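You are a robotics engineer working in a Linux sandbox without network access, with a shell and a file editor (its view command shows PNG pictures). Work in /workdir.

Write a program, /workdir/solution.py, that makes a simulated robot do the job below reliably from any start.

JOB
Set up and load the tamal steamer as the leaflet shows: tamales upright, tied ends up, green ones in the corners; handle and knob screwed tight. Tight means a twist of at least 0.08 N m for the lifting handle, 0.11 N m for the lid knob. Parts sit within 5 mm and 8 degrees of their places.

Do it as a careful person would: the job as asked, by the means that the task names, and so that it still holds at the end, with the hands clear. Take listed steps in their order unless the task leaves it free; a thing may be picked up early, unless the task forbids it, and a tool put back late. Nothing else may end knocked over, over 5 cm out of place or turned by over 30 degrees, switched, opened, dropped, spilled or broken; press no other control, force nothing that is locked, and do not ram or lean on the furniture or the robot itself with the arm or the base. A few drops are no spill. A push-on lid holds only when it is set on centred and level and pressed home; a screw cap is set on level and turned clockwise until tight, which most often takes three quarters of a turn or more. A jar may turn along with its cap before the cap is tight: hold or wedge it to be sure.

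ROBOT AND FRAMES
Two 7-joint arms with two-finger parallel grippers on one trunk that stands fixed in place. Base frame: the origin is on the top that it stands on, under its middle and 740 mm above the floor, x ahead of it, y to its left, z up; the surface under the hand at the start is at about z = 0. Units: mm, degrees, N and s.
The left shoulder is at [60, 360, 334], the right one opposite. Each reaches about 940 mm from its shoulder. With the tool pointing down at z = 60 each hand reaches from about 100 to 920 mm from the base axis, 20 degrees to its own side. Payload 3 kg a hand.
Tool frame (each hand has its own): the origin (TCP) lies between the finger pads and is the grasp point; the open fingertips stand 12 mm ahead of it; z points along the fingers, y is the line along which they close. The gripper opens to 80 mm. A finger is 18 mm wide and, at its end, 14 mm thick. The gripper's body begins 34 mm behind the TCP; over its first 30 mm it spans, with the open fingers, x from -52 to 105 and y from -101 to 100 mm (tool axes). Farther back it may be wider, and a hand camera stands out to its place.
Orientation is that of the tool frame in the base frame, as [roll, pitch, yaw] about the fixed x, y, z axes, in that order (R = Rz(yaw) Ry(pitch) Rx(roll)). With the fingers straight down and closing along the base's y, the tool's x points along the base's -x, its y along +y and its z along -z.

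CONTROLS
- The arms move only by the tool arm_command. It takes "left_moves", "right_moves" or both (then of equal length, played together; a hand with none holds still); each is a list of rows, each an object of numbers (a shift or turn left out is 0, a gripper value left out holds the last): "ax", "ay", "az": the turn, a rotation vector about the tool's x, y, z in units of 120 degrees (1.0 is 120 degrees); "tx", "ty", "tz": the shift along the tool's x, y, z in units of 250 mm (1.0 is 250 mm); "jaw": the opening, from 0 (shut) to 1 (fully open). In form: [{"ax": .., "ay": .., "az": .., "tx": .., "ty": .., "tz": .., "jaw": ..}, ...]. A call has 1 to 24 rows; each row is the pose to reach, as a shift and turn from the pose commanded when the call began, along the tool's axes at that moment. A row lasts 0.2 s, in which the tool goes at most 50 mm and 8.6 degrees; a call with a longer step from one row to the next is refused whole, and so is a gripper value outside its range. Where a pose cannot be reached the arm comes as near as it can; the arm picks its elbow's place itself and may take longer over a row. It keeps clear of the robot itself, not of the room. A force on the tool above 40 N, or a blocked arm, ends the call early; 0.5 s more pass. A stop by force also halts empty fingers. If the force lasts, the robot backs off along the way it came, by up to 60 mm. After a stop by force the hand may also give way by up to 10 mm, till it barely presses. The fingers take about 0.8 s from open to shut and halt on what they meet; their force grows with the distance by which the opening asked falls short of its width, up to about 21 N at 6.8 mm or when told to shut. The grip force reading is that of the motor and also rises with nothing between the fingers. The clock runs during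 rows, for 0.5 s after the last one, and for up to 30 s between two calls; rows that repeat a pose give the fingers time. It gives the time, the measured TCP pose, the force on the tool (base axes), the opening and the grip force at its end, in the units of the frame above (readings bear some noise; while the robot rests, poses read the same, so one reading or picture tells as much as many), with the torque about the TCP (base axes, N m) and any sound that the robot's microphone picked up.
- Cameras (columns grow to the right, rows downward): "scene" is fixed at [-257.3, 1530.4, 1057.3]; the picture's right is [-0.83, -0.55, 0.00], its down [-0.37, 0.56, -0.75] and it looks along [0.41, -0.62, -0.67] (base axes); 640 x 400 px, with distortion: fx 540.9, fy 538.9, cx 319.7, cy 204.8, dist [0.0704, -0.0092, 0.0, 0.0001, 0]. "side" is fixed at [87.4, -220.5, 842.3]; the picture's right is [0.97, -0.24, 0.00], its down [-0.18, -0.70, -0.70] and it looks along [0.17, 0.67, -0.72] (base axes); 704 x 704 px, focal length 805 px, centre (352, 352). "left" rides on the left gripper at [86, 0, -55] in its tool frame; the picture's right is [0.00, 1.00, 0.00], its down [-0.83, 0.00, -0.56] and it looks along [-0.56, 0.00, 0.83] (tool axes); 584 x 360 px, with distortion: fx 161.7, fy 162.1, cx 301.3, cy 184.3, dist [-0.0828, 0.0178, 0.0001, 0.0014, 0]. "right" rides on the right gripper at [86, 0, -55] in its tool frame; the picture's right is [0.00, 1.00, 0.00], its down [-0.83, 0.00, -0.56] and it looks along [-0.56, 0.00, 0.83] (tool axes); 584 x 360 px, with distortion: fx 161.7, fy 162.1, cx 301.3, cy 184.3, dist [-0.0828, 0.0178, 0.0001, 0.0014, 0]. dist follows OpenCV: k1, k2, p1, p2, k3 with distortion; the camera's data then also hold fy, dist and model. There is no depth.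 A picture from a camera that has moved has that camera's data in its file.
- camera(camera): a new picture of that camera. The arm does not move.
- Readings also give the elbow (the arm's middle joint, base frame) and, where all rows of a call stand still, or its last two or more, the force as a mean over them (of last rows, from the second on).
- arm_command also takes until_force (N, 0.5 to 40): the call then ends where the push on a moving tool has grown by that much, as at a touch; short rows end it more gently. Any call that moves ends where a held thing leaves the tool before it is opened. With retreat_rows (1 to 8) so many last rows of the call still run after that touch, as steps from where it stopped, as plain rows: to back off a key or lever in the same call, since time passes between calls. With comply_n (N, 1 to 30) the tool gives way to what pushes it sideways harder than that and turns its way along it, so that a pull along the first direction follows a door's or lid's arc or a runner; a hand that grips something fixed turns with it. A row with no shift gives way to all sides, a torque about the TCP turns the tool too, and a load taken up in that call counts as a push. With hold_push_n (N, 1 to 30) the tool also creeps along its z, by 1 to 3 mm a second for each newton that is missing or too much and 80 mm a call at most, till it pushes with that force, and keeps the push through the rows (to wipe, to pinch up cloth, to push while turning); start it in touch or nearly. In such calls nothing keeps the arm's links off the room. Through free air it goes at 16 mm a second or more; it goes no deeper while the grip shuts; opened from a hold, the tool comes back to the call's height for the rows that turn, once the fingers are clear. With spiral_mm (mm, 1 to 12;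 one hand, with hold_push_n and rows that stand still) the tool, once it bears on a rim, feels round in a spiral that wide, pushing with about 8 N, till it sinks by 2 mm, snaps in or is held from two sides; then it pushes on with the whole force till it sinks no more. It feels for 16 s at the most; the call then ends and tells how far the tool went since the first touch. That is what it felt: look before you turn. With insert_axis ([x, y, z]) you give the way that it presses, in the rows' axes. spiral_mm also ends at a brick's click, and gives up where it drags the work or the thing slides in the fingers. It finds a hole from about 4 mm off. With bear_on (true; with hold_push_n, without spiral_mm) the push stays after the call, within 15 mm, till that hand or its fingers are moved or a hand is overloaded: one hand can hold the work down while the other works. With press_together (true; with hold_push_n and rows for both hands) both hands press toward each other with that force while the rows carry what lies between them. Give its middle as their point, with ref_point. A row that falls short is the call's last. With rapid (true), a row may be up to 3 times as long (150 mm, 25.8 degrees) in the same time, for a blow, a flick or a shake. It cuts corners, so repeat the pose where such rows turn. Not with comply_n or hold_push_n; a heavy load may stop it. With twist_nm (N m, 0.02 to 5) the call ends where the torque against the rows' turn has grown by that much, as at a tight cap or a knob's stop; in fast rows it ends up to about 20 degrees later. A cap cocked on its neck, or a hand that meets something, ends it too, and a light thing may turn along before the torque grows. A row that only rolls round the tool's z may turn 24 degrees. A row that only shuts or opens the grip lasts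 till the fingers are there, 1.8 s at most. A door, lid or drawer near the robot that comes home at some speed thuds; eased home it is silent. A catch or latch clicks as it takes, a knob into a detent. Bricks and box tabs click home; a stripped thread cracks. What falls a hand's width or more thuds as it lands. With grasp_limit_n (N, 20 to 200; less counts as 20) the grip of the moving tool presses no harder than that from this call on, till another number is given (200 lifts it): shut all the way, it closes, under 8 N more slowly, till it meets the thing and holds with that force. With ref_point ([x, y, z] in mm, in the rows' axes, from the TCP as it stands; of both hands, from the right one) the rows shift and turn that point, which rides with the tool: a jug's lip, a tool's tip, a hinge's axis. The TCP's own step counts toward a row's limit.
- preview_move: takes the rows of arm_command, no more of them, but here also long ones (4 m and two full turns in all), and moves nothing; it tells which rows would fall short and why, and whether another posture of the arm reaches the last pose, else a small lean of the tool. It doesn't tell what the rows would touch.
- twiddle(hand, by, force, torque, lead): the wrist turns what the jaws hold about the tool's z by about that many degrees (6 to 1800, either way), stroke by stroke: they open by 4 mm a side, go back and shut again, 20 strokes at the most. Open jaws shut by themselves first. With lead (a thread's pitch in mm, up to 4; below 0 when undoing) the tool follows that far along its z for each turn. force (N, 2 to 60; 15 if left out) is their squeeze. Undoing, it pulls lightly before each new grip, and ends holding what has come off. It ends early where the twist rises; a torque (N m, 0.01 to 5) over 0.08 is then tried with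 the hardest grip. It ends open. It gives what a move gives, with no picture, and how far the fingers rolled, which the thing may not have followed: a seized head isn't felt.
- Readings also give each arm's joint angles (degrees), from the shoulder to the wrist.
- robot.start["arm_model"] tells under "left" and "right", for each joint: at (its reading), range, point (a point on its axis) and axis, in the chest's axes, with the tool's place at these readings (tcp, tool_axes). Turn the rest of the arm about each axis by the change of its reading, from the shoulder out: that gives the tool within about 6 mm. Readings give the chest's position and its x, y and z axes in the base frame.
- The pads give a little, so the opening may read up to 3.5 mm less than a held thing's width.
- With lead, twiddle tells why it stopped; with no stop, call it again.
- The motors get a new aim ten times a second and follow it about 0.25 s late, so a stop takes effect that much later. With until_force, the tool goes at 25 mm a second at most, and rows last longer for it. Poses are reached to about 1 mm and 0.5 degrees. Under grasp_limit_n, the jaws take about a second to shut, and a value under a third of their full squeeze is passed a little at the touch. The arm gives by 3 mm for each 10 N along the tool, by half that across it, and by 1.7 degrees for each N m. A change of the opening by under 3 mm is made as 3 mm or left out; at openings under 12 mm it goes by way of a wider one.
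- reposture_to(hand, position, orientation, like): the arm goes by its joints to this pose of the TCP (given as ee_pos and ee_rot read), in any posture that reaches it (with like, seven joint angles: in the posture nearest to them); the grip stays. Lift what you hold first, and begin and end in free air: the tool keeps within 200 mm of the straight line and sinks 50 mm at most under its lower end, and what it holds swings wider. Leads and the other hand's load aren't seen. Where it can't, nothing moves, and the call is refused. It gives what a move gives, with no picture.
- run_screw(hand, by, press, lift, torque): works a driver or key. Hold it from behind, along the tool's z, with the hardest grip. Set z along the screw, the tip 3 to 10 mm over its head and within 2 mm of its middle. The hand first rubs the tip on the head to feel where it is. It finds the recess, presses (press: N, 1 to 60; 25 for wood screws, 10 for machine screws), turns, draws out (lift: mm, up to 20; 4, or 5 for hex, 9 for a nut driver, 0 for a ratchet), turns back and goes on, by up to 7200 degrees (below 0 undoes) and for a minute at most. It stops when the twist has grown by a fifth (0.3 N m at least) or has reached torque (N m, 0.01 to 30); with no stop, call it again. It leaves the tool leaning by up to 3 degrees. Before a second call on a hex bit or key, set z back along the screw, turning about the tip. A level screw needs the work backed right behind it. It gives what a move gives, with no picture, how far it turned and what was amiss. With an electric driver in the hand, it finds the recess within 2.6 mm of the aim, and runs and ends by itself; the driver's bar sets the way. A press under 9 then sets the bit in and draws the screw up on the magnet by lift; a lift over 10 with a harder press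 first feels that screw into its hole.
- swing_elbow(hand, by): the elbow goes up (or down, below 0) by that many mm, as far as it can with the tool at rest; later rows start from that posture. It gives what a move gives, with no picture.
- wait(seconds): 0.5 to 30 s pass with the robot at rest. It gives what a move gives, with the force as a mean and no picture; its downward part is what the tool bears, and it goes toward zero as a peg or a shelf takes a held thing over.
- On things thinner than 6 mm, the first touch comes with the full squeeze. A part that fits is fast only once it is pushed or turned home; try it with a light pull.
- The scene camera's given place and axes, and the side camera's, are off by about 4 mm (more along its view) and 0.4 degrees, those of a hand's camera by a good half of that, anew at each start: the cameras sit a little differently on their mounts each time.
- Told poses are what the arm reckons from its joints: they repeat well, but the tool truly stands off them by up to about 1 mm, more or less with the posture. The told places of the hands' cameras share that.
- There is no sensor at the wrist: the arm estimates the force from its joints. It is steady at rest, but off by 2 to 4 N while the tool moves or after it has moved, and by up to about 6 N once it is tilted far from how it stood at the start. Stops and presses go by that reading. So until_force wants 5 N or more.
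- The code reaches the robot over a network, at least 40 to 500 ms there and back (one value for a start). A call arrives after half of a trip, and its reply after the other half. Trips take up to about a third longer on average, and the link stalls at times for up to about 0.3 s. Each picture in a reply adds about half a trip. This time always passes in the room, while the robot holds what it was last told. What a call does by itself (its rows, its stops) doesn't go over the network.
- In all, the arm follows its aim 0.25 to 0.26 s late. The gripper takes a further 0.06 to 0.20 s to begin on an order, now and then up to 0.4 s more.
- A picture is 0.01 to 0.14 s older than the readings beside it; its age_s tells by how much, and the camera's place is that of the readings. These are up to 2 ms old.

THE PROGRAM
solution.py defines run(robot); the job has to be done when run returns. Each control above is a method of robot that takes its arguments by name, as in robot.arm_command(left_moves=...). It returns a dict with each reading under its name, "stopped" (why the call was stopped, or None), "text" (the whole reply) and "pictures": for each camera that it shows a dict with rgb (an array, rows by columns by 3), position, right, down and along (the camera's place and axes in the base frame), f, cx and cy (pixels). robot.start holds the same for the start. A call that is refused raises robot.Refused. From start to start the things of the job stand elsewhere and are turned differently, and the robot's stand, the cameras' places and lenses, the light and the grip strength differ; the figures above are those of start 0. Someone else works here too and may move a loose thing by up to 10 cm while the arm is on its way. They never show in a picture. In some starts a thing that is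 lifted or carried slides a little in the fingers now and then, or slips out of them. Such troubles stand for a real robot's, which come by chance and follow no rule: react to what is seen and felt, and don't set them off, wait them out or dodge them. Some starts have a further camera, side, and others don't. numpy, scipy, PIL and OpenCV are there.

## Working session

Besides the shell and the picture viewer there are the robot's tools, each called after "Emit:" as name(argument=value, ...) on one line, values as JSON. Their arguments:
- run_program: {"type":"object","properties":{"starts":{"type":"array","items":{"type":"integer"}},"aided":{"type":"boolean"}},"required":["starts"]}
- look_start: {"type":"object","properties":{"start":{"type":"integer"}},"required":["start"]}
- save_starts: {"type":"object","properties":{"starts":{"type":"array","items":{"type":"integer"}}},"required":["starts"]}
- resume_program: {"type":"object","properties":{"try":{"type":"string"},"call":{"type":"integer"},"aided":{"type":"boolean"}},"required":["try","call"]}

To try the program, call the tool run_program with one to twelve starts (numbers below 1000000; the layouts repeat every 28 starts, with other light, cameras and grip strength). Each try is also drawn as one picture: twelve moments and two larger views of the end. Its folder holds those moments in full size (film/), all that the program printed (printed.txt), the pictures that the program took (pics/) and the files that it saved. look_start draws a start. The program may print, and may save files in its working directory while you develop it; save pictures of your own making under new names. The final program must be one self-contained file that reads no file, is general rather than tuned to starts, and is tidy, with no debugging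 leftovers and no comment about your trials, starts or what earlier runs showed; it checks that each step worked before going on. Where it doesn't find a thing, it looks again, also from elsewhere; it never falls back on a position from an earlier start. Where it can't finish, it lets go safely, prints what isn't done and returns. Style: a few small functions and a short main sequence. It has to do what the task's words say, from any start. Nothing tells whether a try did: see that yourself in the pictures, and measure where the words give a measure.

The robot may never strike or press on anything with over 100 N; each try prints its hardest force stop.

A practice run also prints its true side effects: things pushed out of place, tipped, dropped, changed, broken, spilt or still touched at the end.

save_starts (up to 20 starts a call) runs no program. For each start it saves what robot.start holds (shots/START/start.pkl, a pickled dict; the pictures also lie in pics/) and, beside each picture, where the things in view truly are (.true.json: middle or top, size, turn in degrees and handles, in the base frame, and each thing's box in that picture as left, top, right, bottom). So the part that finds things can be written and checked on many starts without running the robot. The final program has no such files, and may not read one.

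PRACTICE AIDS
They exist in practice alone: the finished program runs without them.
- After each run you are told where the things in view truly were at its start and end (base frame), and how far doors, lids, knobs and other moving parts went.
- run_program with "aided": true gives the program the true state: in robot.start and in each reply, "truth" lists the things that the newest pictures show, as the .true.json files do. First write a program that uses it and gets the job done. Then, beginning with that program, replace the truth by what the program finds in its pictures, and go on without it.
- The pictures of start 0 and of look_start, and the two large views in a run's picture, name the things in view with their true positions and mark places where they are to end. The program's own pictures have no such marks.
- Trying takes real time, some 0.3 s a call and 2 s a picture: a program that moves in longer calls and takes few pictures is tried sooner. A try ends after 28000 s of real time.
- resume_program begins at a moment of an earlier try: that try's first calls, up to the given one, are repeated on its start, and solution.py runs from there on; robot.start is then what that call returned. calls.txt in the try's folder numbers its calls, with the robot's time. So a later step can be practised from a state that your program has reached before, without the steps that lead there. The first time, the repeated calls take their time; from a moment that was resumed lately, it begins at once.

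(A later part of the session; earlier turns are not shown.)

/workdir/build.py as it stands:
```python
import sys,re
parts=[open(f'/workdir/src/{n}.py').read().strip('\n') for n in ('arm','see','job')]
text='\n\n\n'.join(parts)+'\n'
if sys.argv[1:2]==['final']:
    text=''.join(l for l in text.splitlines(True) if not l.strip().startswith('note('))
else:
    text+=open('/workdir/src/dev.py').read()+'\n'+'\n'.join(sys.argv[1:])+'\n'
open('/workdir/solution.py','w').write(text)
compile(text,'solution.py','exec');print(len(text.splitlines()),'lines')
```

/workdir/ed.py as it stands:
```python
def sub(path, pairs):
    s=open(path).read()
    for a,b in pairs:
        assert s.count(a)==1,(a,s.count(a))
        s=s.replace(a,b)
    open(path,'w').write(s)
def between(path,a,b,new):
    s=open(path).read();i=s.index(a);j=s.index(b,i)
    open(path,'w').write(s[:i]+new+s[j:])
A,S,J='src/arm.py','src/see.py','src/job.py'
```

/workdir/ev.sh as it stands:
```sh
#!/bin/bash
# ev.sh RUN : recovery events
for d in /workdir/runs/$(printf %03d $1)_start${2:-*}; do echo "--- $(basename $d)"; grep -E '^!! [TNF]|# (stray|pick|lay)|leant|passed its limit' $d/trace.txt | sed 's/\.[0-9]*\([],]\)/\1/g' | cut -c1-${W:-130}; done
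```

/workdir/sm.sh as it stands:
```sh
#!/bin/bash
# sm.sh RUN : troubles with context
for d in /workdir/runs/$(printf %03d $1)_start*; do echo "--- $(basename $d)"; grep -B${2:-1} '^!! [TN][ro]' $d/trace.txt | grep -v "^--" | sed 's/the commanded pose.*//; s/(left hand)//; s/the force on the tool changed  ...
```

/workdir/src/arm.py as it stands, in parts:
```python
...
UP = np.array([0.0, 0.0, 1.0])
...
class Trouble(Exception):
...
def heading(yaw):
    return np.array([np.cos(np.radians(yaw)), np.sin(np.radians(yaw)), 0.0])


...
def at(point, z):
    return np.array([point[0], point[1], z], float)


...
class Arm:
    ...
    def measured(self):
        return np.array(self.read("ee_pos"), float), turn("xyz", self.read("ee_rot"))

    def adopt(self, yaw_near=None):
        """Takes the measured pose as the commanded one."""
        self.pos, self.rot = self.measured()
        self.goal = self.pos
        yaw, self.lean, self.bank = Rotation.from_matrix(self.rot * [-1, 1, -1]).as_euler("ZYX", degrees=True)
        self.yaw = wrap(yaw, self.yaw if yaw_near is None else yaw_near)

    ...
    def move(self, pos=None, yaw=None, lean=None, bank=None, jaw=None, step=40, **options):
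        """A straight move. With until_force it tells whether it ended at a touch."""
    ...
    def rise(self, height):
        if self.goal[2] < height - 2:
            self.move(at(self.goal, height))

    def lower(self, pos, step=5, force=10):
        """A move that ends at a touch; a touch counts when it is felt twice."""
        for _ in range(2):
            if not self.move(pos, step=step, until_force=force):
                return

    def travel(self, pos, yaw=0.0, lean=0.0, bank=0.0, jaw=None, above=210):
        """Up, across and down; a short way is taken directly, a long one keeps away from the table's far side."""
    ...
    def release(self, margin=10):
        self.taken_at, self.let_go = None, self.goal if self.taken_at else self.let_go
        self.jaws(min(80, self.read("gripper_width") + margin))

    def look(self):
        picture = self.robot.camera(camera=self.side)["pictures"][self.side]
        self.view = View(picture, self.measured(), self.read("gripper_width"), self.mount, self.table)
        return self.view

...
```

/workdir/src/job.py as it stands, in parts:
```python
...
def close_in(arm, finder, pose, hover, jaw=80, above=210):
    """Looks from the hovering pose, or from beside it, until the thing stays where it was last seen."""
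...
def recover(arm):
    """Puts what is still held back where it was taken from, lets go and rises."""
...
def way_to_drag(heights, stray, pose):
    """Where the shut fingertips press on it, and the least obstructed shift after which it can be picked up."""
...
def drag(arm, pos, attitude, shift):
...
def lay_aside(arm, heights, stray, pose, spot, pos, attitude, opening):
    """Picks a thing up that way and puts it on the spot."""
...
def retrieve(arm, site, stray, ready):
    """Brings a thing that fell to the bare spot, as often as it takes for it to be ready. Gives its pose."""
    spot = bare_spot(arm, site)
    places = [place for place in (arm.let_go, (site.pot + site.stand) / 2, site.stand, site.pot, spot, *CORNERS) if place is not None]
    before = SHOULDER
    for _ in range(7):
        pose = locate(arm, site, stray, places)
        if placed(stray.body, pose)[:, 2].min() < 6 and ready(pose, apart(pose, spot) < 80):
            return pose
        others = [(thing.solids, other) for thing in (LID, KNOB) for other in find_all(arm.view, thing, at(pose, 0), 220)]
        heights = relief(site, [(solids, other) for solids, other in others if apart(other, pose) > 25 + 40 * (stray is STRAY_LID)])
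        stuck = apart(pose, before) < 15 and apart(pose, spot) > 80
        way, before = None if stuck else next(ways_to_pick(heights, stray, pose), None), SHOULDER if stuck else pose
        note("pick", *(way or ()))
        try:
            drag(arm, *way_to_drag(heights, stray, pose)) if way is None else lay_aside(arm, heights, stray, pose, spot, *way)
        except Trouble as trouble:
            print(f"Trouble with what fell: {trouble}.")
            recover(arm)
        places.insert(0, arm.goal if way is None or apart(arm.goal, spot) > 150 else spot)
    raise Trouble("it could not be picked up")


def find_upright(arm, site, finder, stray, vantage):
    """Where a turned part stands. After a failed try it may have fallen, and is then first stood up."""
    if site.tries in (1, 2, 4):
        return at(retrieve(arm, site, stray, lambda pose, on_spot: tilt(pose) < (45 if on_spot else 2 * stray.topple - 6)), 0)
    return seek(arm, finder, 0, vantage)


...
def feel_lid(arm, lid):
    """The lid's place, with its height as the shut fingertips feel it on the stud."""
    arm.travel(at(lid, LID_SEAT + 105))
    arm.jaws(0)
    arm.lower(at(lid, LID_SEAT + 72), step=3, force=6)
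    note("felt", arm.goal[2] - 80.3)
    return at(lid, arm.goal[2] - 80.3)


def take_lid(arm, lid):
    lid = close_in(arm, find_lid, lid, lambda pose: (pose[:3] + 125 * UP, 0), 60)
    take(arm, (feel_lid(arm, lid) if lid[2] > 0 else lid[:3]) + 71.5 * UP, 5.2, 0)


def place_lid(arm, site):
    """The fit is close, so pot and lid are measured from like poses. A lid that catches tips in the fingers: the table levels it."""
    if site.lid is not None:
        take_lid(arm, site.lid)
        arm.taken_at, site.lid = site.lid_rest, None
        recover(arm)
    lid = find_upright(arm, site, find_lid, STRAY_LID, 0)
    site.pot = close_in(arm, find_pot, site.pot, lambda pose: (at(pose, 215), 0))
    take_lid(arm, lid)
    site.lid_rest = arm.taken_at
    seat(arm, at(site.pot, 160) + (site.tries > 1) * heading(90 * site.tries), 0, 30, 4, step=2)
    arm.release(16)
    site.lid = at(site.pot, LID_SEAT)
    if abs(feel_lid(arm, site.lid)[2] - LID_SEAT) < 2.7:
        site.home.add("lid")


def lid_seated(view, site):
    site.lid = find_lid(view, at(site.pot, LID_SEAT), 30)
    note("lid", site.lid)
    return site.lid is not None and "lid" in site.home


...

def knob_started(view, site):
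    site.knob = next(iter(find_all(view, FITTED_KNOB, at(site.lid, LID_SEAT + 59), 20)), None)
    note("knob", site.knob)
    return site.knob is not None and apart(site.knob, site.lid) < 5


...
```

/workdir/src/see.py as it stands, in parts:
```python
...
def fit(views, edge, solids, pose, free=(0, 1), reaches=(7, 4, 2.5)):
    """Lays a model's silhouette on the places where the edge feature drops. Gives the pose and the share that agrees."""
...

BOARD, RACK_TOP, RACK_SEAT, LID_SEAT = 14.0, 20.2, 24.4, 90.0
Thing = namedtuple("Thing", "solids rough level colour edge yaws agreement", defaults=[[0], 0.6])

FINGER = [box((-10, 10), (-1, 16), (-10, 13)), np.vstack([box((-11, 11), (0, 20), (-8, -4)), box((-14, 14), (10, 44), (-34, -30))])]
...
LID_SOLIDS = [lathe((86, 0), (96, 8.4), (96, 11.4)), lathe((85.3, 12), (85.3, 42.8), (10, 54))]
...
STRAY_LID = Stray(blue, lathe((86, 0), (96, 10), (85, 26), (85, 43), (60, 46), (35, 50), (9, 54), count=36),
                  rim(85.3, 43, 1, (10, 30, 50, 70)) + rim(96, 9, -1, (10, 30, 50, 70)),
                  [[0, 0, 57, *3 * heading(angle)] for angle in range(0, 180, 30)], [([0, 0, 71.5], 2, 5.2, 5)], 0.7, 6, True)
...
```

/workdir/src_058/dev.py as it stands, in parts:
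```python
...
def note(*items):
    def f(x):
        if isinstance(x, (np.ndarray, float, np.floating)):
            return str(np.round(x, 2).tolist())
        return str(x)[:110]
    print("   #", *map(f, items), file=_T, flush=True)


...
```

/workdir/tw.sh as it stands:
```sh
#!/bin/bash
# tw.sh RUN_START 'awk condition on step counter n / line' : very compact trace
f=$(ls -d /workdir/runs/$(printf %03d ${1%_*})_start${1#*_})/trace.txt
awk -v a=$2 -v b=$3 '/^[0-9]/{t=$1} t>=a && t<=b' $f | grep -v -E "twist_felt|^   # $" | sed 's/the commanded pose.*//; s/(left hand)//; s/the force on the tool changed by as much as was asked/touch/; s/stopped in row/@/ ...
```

```bash
cd /workdir; cp -r src src_069; cat > /tmp/p.py <<'EOF'
from ed import *
between(J,'def place_lid(arm, site):','def lid_seated(view, site):','''def offer_lid(arm, site, lid, shift):
    """The fit is close, so the pot and the held lid are measured from the same distance. Tells whether the lid went in."""
    site.pot = close_in(arm, find_pot, site.pot, lambda pose: (at(pose, 172), 0))
    take_lid(arm, lid)
    site.lid_rest = arm.taken_at
    arm.rise(210)
    pos, rot = arm.measured()
    middle = np.r_[pos + 71.5 * rot[:, 2], 0]
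    offset = fit([arm.look()], dim, LID_SOLIDS, middle, reaches=(5, 3, 2))[0] - middle
    aim = at(site.pot, 160) - 0.6 * offset[:3] + LID_TRIM + shift
    arm.travel(aim + 30 * UP)
    for height in (14, 12.5, 11.5):
        arm.move(aim + height * UP, 0, 0, 0, step=4)
        arm.adopt()
        note("over", offset[:2], arm.goal - aim)
    arm.lower(aim, step=2, force=6)
    note("offered", arm.goal - aim)
    return arm.goal[2] < aim[2] + 4


def place_lid(arm, site):
    """A lid that catches on the rim tips in the fingers, so it is levelled on the table before it is offered again."""
    if site.lid is not None:
        take_lid(arm, site.lid)
        arm.taken_at, site.lid = site.lid_rest, None
        recover(arm)
    lid = find_upright(arm, site, find_lid, STRAY_LID, 0)
    for k in range(7):
        if offer_lid(arm, site, lid, np.sqrt(0.4 * k) * heading(137 * k + 60 * site.tries)):
            arm.release(16)
            site.lid = at(site.pot, LID_SEAT)
            if abs(feel_lid(arm, site.lid)[2] - LID_SEAT) < 2.7:
                site.home.add("lid")
            return
        lid = at(site.lid_rest[0], 0)
        recover(arm)
    raise Trouble("it does not go into its place")


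''')
sub(J,[('''    if site.tries in (1, 2, 4):
''','''    if site.tries in (2, 4) or site.tries == 1 and stray is not STRAY_LID:
'''),
('''def knob_started(view, site):
''','''def knob_started(view, site):
    site.lid = fit([view], dim, LID_SOLIDS, site.lid)[0]
'''),
('''        note("pick", *(way or ()))
        try:
            drag(arm, *way_to_drag(heights, stray, pose)) if way is None else lay_aside(arm, heights, stray, pose, spot, *way)
''','''        note("pick", *(way or ()))
        way_out = way_to_drag(heights, stray, pose) if way is None else None
        try:
            drag(arm, *way_out) if way is None else lay_aside(arm, heights, stray, pose, spot, *way)
''')])
sub(S,[('BOARD, RACK_TOP, RACK_SEAT, LID_SEAT = 14.0, 20.2, 24.4, 90.0\n','BOARD, RACK_TOP, RACK_SEAT, LID_SEAT = 14.0, 20.2, 24.4, 90.0\nLID_TRIM = np.array([-0.4, -0.3, 0.0])\n')])
EOF
PYTHONPATH=. python3 /tmp/p.py; ./sm.sh 68 3 | awk '/^--- /{p=($2 ~ /116|118|114/)} p' | head -60
```

```text
--- 068_start114
497 l stand_up<take_upright_tamal n13 524.8,122.8,117.2 y-90 l30 F -0.5,1.5,-2.0 T -0.04 w 19.8 7.5 q 0,29,37,118,-45,67,-26
499 l stand_up<take_upright_tamal n8 524.3,122.2,118.6 y-90 l-30 F 2.5,0.9,-0.3 T -0.28 w 19.8 7.8 q -47,40,63,140,-20,16,-63
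   look 50
!! Trouble with a green tamal: the tamal does not hang in the fingers as it should.
--- 068_start116
476 l travel<pinch n3 414.1,193.3,56.5 y-12 l30 F 1.2,0.2,-0.1 T 0.05 w 38.0 0.0 q 8,22,14,136,0,52,10
477 l lower<reach_round n5 413.9,193.4,41.6 y-12 l30 F 1.3,1.1,0.4 T 0.0 w 38.0 0.1 q 8,24,14,136,0,51,11 stopped in row 5 : touch; 
479 l lower<reach_round n3 414.5,193.4,39.8 y-12 l30 F 1.1,0.9,-0.1 T -0.07 w 38.0 0.1 q 8,24,14,136,0,50,11 stopped in row 3 : touch; 
!! Trouble with a green tamal: the fingers met something.
614 l jaws<pinch n1 525.9,62.6,93.1 y-90 l30 F 0.7,-0.6,1.6 T 0.17 w 20.5 17.3 q 21,33,20,110,-37,65,-27
   # pinch 17.43 20.5 17.3
615 l load_tamal n4 525.5,62.5,150.0 y-90 l30 F 2.4,-0.9,-0.6 T 0.17 w 17.9 0.1 q 20,27,21,110,-34,70,-30 stopped in row 4 : the held thing left the tool; 
!! Trouble with a green tamal: it slipped out of the fingers.
1119 l lower<feel_lid n11 298.0,532.1,170.3 y0 l-0 F -0.2,0.5,-1.2 T 0.05 w 0.4 0.0 q -12,-31,-32,174,-27,36,-
--- 068_start118
420 l lower<seat n22 330.9,627.1,112.0 y90 l-0 F 1.8,0.3,-3.6 T -0.21 w 2.2 36.3 q -18,0,-26,160,0,20,46 stopped in row 17 : touch; 
422 l lower<seat n7 331.6,627.7,99.4 y91 l-0 F 1.6,0.1,0.4 T -0.15 w 2.2 36.3 q -18,3,-26,160,4,18,44 stopped in row 5 : touch; 
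423 l seat<place_divider n2 332.2,627.7,172.0 y91 l-0 F -0.8,0.1,-1.2 T -0.23 w 2.2 35.9 q -20,-12,-26,159,-10,32,53
!! Trouble with a silver divider: it does not go into its place.
915 l lower<seat n22 329.9,627.8,136.2 y90 l-0 F 2.2,-1.3,-2.4 T -0.1 w 2.5 36.4 q -17,-6,-29,160,-7,25,50 stopped in row 11 : touch; 
916 l lower<seat n13 330.3,627.7,135.7 y90 l-0 F 1.2,-0.3,-1.5 T -0.07 w 2.5 35.6 q -17,-6,-29,160,-7,25,50 stopped in row 2 : touch; 
916 l seat<place_divider n1 329.3,627.6,172.8 y90 l-0 F 2.0,-0.7,-2.3 T -0.25 w 2.5 35.8 q -19,-13,-28,160,-12,32,54
!! Trouble with a silver divider: it does not go into its place.
627 l drag<retrieve n24 368.3,750.7,27.4 y-90 l0 F -2.1,-0.3,2.2 T -0.09 w 0.0 0.1 q -47,27,-4,136,5,17,-145 s
```

```bash
cd /workdir; ./ev.sh 68 118; Q=1 W=150 ./tw.sh 68_118 270 330 | head -60
```

```text
--- 068_start118
!! Trouble with a silver divider: it does not go into its place.
   # stray [315, 708, 23, 19, -0, 542] 1.41 8
   # stray [315, 710, 23, 19, -0, 537] 1.32 8
   # pick
   # stray [281, 718, 24, 14, -14, 176] 1.49 8
   # stray [280, 719, 23, 14, -14, 176] 1.51 8
   # pick
627 l drag<retrieve n24 368,750,27.4 y-90 l0 F -2,-0,2.2 T -0.09 w 0.0 0.1 q -47,27,-4,136,5,17,-145 stopped in row 21 (left hand)
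   # stray [293, 727, 23, 2, -0, 900] 1.59 8
   # stray [293, 727, 23, 1, 0, 540] 1.68 8
   # pick [237, 725, 23] [0, -20, 0] 76
   # lay [531, 95, 7] [-31, -18, 0]
   # stray [582, 67, 0, -29, -0, 180] 1.14 8
!! Trouble with a silver divider: it does not go into its place.
!! The steamer is set up and loaded.
270 l lower n13 332,622,131.0 y91 l0 F 0,1,0.5 w 2.2 36.0 q -33,-4,-12,160,-2,24,48 @ 3 : touch; 
271 l seat n2 332,620,172.5 y90 l0 F -1,-2,0.0 w 2.2 36.4 q -34,-12,-11,160,-4,32,50
272 l travel n1 331,618,172.5 y90 l-0 F -1,0,-1.0 w 2.2 36.3 q -34,-13,-11,160,-5,32,51
276 l lower n22 332,619,101.6 y90 l0 F 1,-0,2.2 w 2.2 36.0 q -32,2,-11,160,1,18,46 @ 20 : touch; 
277 l lower n5 332,619,101.6 y90 l0 F 1,-0,0.2 w 2.2 36.2 q -32,2,-11,160,1,18,46 @ 2 : touch; 
278 l seat n2 330,618,172.5 y90 l-0 F 0,-1,-1.5 w 2.2 35.8 q -33,-13,-11,160,-5,32,50
279 l travel n1 331,623,172.9 y91 l-0 F 0,-2,-2.5 w 2.2 36.2 q -33,-12,-12,160,-5,32,50
284 l lower n22 332,623,101.4 y91 l-0 F 1,-0,1.0 w 2.2 35.8 q -32,2,-12,160,1,18,46 @ 19 : touch; 
285 l lower n5 332,623,101.3 y91 l-0 F 1,-1,0.8 w 2.2 35.9 q -32,2,-12,160,1,18,46 @ 2 : touch; 
286 l seat n2 331,623,172.5 y91 l-0 F 2,-1,-2.2 w 2.2 35.9 q -33,-12,-12,160,-5,32,50
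286 l travel n1 333,621,172.2 y91 l-0 F 1,-0,-2.0 w 2.2 35.4 q -32,-12,-12,160,-5,32,50
291 l lower n22 333,622,101.1 y91 l-0 F 1,-0,1.0 w 2.2 36.6 q -31,2,-13,160,1,18,46 @ 20 : touch; 
292 l lower n5 333,621,101.1 y91 l-0 F 0,-1,0.9 w 2.2 36.8 q -31,2,-13,160,1,18,46 @ 2 : touch; 
293 l seat n2 332,621,172.1 y90 l-0 F 1,0,-3.2 w 2.2 36.5 q -32,-12,-13,160,-5,32,50
294 l travel n1 330,621,172.1 y90 l-0 F 0,1,-2.1 w 2.2 36.1 q -32,-12,-13,160,-5,32,50
298 l lower n22 331,621,101.0 y90 l-0 F 0,-1,-0.5 w 2.2 35.9 q -30,2,-13,160,2,18,45 @ 20 : touch; 
299 l lower n5 331,621,101.0 y90 l-0 F -0,-2,-0.4 w 2.2 36.3 q -30,2,-13,160,2,18,45 @ 2 : touch; 
300 l seat n2 330,621,173.1 y90 l-0 F 0,0,-2.2 w 2.2 36.2 q -32,-13,-14,160,-5,32,50
301 l travel n1 333,619,172.3 y90 l-0 F 1,-0,-2.1 w 2.2 35.5 q -31,-12,-13,160,-5,32,51
306 l lower n22 333,620,101.0 y90 l-0 F -0,-1,-0.3 w 2.2 35.8 q -30,2,-14,160,2,18,46 @ 20 : touch; 
307 l lower n5 333,620,101.0 y90 l-0 F -0,-0,-0.5 w 2.2 36.0 q -29,2,-14,160,2,18,46 @ 2 : touch; 
308 l seat n2 333,619,172.1 y90 l-0 F 0,-0,-1.3 w 2.2 36.0 q -31,-12,-14,160,-5,32,51
308 l travel n1 330,619,173.1 y90 l-0 F 1,-0,-0.6 w 2.2 36.2 q -31,-13,-14,160,-6,32,51
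313 l lower n22 330,619,100.9 y90 l-0 F -0,-0,1.0 w 2.2 37.0 q -29,2,-15,161,2,18,45 @ 20 : touch; 
314 l lower n5 330,619,100.9 y90 l-0 F 0,-0,0.8 w 2.2 36.2 q -29,2,-15,161,1,18,46 @ 2 : touch; 
315 l seat n2 330,619,172.6 y90 l-0 F 0,-0,-1.1 w 2.2 35.7 q -30,-13,-15,160,-6,33,51
316 l travel n1 334,623,172.5 y90 l-0 F 0,-2,-0.2 w 2.2 35.8 q -30,-12,-15,159,-6,33,51
321 l lower n22 333,623,100.8 y90 l-0 F 0,-0,1.3 w 2.2 36.6 q -28,2,-15,160,1,18,46 @ 20 : touch; 
322 l lower n5 333,623,100.8 y90 l-0 F -0,-0,1.2 w 2.2 35.7 q -28,2,-15,160,1,18,46 @ 2 : touch; 
324 l seat n2 333,623,172.4 y90 l-0 F 0,-1,-1.3 w 2.2 36.5 q -29,-12,-16,159,-6,33,51
325 l travel n1 330,624,172.1 y91 l-0 F 0,-1,-1.0 w 2.2 35.7 q -30,-12,-16,160,-6,32,51
330 l lower n22 331,623,100.4 y91 l-0 F -1,-1,1.0 w 2.2 35.8 q -28,2,-16,160,1,18,46 @ 20 : touch; 
```

```bash
cd /workdir; W=170 ./tw.sh 68_116 1090 1135 | head -40; grep -n "passed its limit" runs/068_start116/trace.txt | cut -c1-250
```

```text
   look 110
   # close [297, 531, 0, 2]
   look 111
   # close [490, 930, 0, 0]
1098 l jaws n1 490,931,124.8 y0 l-0 F -0,0,-1.1 w 25.1 0.1
1101 l lower n5 490,931,71.1 y0 l-0 F 0,0,1.2 w 25.1 0.1
1102 l jaws n1 490,931,71.3 y0 l-0 F 0,-0,1.0 w 4.9 28.3
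1112 l lower n15 298,531,161.0 y0 l0 F -0,0,-3.9 w 5.3 27.8 @ 15 : touch; 
1113 l lower n1 298,531,160.9 y0 l0 F 0,0,-0.7 w 5.3 27.8
1114 l jaws n1 297,531,159.8 y0 l0 F -0,0,-0.6 w 21.3 0.1
1116 l jaws n1 297,531,194.7 y0 l-0 F 0,-0,0.0 w 0.0 21.1
1119 l lower n11 298,532,170.3 y0 l-0 F -0,0,-1.2 w 0.4 0.0 @ 10 : the force on the tool passed its limit at 40 N (the readings are from after the
1120 l lower n3 298,532,170.1 y0 l-0 F -0,0,-1.2 w 0.0 0.1 @ 2 : touch; 
   # felt 89.8
   look 112
   # pot None
   # lid [298, 531, 90, 0]
== the knob {}
   look 113
   look 114
   # close [98, 633, 0, 0]
785:1119 l lower<feel_lid n11 298.0,532.1,170.3 y0 l-0 F -0.2,0.5,-1.2 T 0.05 w 0.4 0.0 q -12,-31,-32,174,-27,36,-18 stopped in row 10 (left hand): the force on the tool passed its limit at 40 N (the readings are from after the
```

```bash
cd /workdir; Q=1 W=150 ./tw.sh 68_118 215 270 | head -50; grep -n "# pot\|# rack\|^==" runs/068_start118/trace.txt | head -30; cat runs/068_start118/printed.txt | head; ls runs/068_start118
```

```text
215 l travel n1 354,641,209.6 y90 l34 F 0,-1,-2.5 w 80.0 0.0 q -21,3,-31,134,22,73,25
218 l travel n12 383,699,210.2 y1 l34 F -0,-0,1.1 w 80.0 0.0 q -16,12,-23,122,-17,75,-31
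219 l travel n3 382,700,124.4 y1 l34 F 0,-1,0.5 w 80.0 0.1 q -18,22,-22,124,-15,63,-30
   look 25
   # plate [341, 699, 60, 0]
221 l jaws n1 382,700,124.6 y1 l34 F -0,-1,0.4 w 12.2 0.0 q -18,22,-22,124,-15,63,-30
222 l travel n3 383,700,210.2 y1 l34 F -2,-0,-1.2 w 12.2 0.0 q -16,12,-23,122,-17,74,-31
223 l travel n5 284,698,210.2 y0 l-0 F 0,-0,-0.5 w 12.2 0.1 q -25,-15,-33,153,-13,40,-47
225 l travel n4 283,699,88.2 y0 l0 F 1,-1,0.1 w 12.2 0.1 q -22,9,-32,154,15,18,-67
226 l lower n5 283,698,65.7 y1 l-0 F 2,-1,1.0 w 12.2 0.1 q -26,14,-26,153,23,16,-73
227 l jaws n1 283,698,65.8 y1 l-0 F 1,-0,1.1 w 2.2 36.1 q -26,14,-26,153,23,15,-73
229 l travel n4 285,698,210.0 y1 l-0 F 1,-0,-1.4 w 2.2 36.3 q -22,-16,-36,153,-14,41,-46
233 l travel n13 378,644,210.1 y-89 l0 F -1,-0,-0.9 w 2.2 35.9 q -1,-13,-42,150,-13,41,-121
233 l travel n1 377,644,172.7 y-90 l0 F 1,0,-1.2 w 2.2 35.5 q 2,-6,-44,151,-8,33,-126
239 l lower n22 377,644,84.3 y-90 l0 F 0,-1,0.5 w 2.2 35.9 q -3,13,-35,150,22,20,-148
241 l jaws n1 377,644,84.3 y-90 l0 F 0,-0,-1.0 w 8.5 0.1 q -3,13,-35,150,22,20,-148
242 l travel n4 376,644,209.8 y-90 l0 F 2,-1,-1.6 w 8.5 0.0 q 0,-13,-43,150,-14,41,-122
248 l travel n24 355,641,210.0 y83 l33 F 0,-0,-1.5 w 80.0 0.0 q -18,3,-33,133,19,74,21
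248 l travel n1 354,641,210.3 y90 l34 F 0,-0,-3.2 w 80.0 0.0 q -18,3,-34,134,22,74,25
249 l travel n1 354,641,176.0 y90 l34 F -0,-1,0.3 w 80.0 0.0 q -19,7,-34,135,25,70,22
   look 26
   # pot [355, 585, 0, 0]
   # ridge [1, 1]
== a silver divider {'silver': True, 'side': 1}
250 l travel n1 354,641,210.2 y90 l34 F 1,-1,-1.2 w 80.0 0.0 q -18,2,-34,134,22,73,25
253 l travel n12 382,734,210.1 y0 l34 F 0,-2,-0.3 w 80.0 0.1 q -14,16,-29,118,-15,74,-36
254 l travel n3 381,733,124.3 y1 l34 F 0,-0,0.5 w 80.0 0.1 q -16,26,-27,120,-12,64,-35
   look 27
   # plate [340, 732, 60, 0]
256 l jaws n1 381,734,124.2 y0 l34 F 0,-0,0.8 w 12.6 0.1 q -16,26,-27,120,-12,64,-35
258 l travel n5 377,732,88.0 y0 l0 F 1,-1,-0.2 w 12.6 0.0 q -31,18,-17,139,12,25,-58
260 l lower n5 377,733,65.9 y0 l0 F 1,0,-0.2 w 12.6 0.0 q -32,21,-15,138,15,22,-60
261 l jaws n1 377,733,65.9 y0 l0 F 0,0,-0.2 w 2.2 36.1 q -32,21,-15,138,15,22,-60
262 l travel n4 376,732,210.0 y0 l-0 F 2,-0,-0.6 w 2.2 36.6 q -28,0,-22,138,0,42,-49
265 l travel n12 332,622,209.7 y90 l-0 F 2,0,-0.6 w 2.2 36.0 q -34,-18,-10,158,-5,40,50
266 l travel n1 332,620,171.3 y90 l-0 F 0,-0,-0.1 w 2.2 36.5 q -34,-12,-11,160,-4,32,50
269 l lower n22 332,623,133.1 y91 l0 F 2,0,-1.4 w 2.2 35.7 q -33,-5,-11,160,-2,24,48 @ 12 : touch; 
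270 l lower n13 332,622,131.0 y91 l0 F 0,1,0.5 w 2.2 36.0 q -33,-4,-12,160,-2,24,48 @ 3 : touch; 
3:== finding the pot {}
41:   # pot [354.91, 585.78, 0.0, 0.39]
42:== the rack {}
63:   # pot [354.84, 585.79, 0.0, 0.34]
64:   # rack [354.96, 584.52, 24.4, 110.14]
65:== the lifting handle {}
98:   # pot [355.49, 585.69, 0.0, 0.47]
99:   # rack [356.41, 583.65, 24.4, 110.21]
101:== tightening the handle {}
113:   # rack [357.61, 582.02, 24.4, 107.52]
122:   # rack [357.37, 584.52, 24.4, 106.46]
131:   # rack [357.1, 583.09, 24.4, 106.17]
140:   # rack [357.56, 584.43, 24.4, 66.42]
145:   # pot [354.51, 585.87, 0.0, 0.37]
146:   # rack [357.11, 583.97, 24.4, 66.16]
148:== centring the rack {}
161:   # pot [354.6, 585.77, 0.0, 0.41]
162:   # rack [355.13, 584.64, 24.4, 66.28]
164:== a silver divider {'silver': True, 'side': -1}
186:   # pot [355.99, 585.84, 0.0, 0.47]
188:== a silver divider {'silver': True, 'side': 1}
316:   # pot [354.77, 585.72, 0.0, 0.15]
613:   # pot [353.57, 586.69, 0.0, -0.96]
631:   # pot [353.1, 586.53, 0.0, -0.92]
633:== a red divider {'silver': False, 'side': -1}
652:   # pot [353.78, 586.74, 0.0, -0.95]
654:== a red divider {'silver': False, 'side': 1}
673:   # pot [353.54, 587.03, 0.0, -1.02]
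675:== a green tamal {'colour': 'green', 'cell': (-45.5, 45.5), 'axis': 0}
728:   # pot [353.57, 586.66, 0.0, -0.96]
Trouble with a silver divider: it does not go into its place.
Trouble with a silver divider: it does not go into its place.
The steamer is set up and loaded.
calls.txt
film
film.png
log.pkl
pics
printed.txt
solution.py
trace.txt
```

```bash
cd /workdir; cat > /tmp/p.py <<'EOF'
from ed import *
sub(J,[('arm.lower(at(lid, LID_SEAT + 72), step=3, force=6)','arm.lower(at(lid, LID_SEAT + 72), step=2, force=6)')])
EOF
PYTHONPATH=. python3 /tmp/p.py; python3 build.py
```

```text
1548 lines
```

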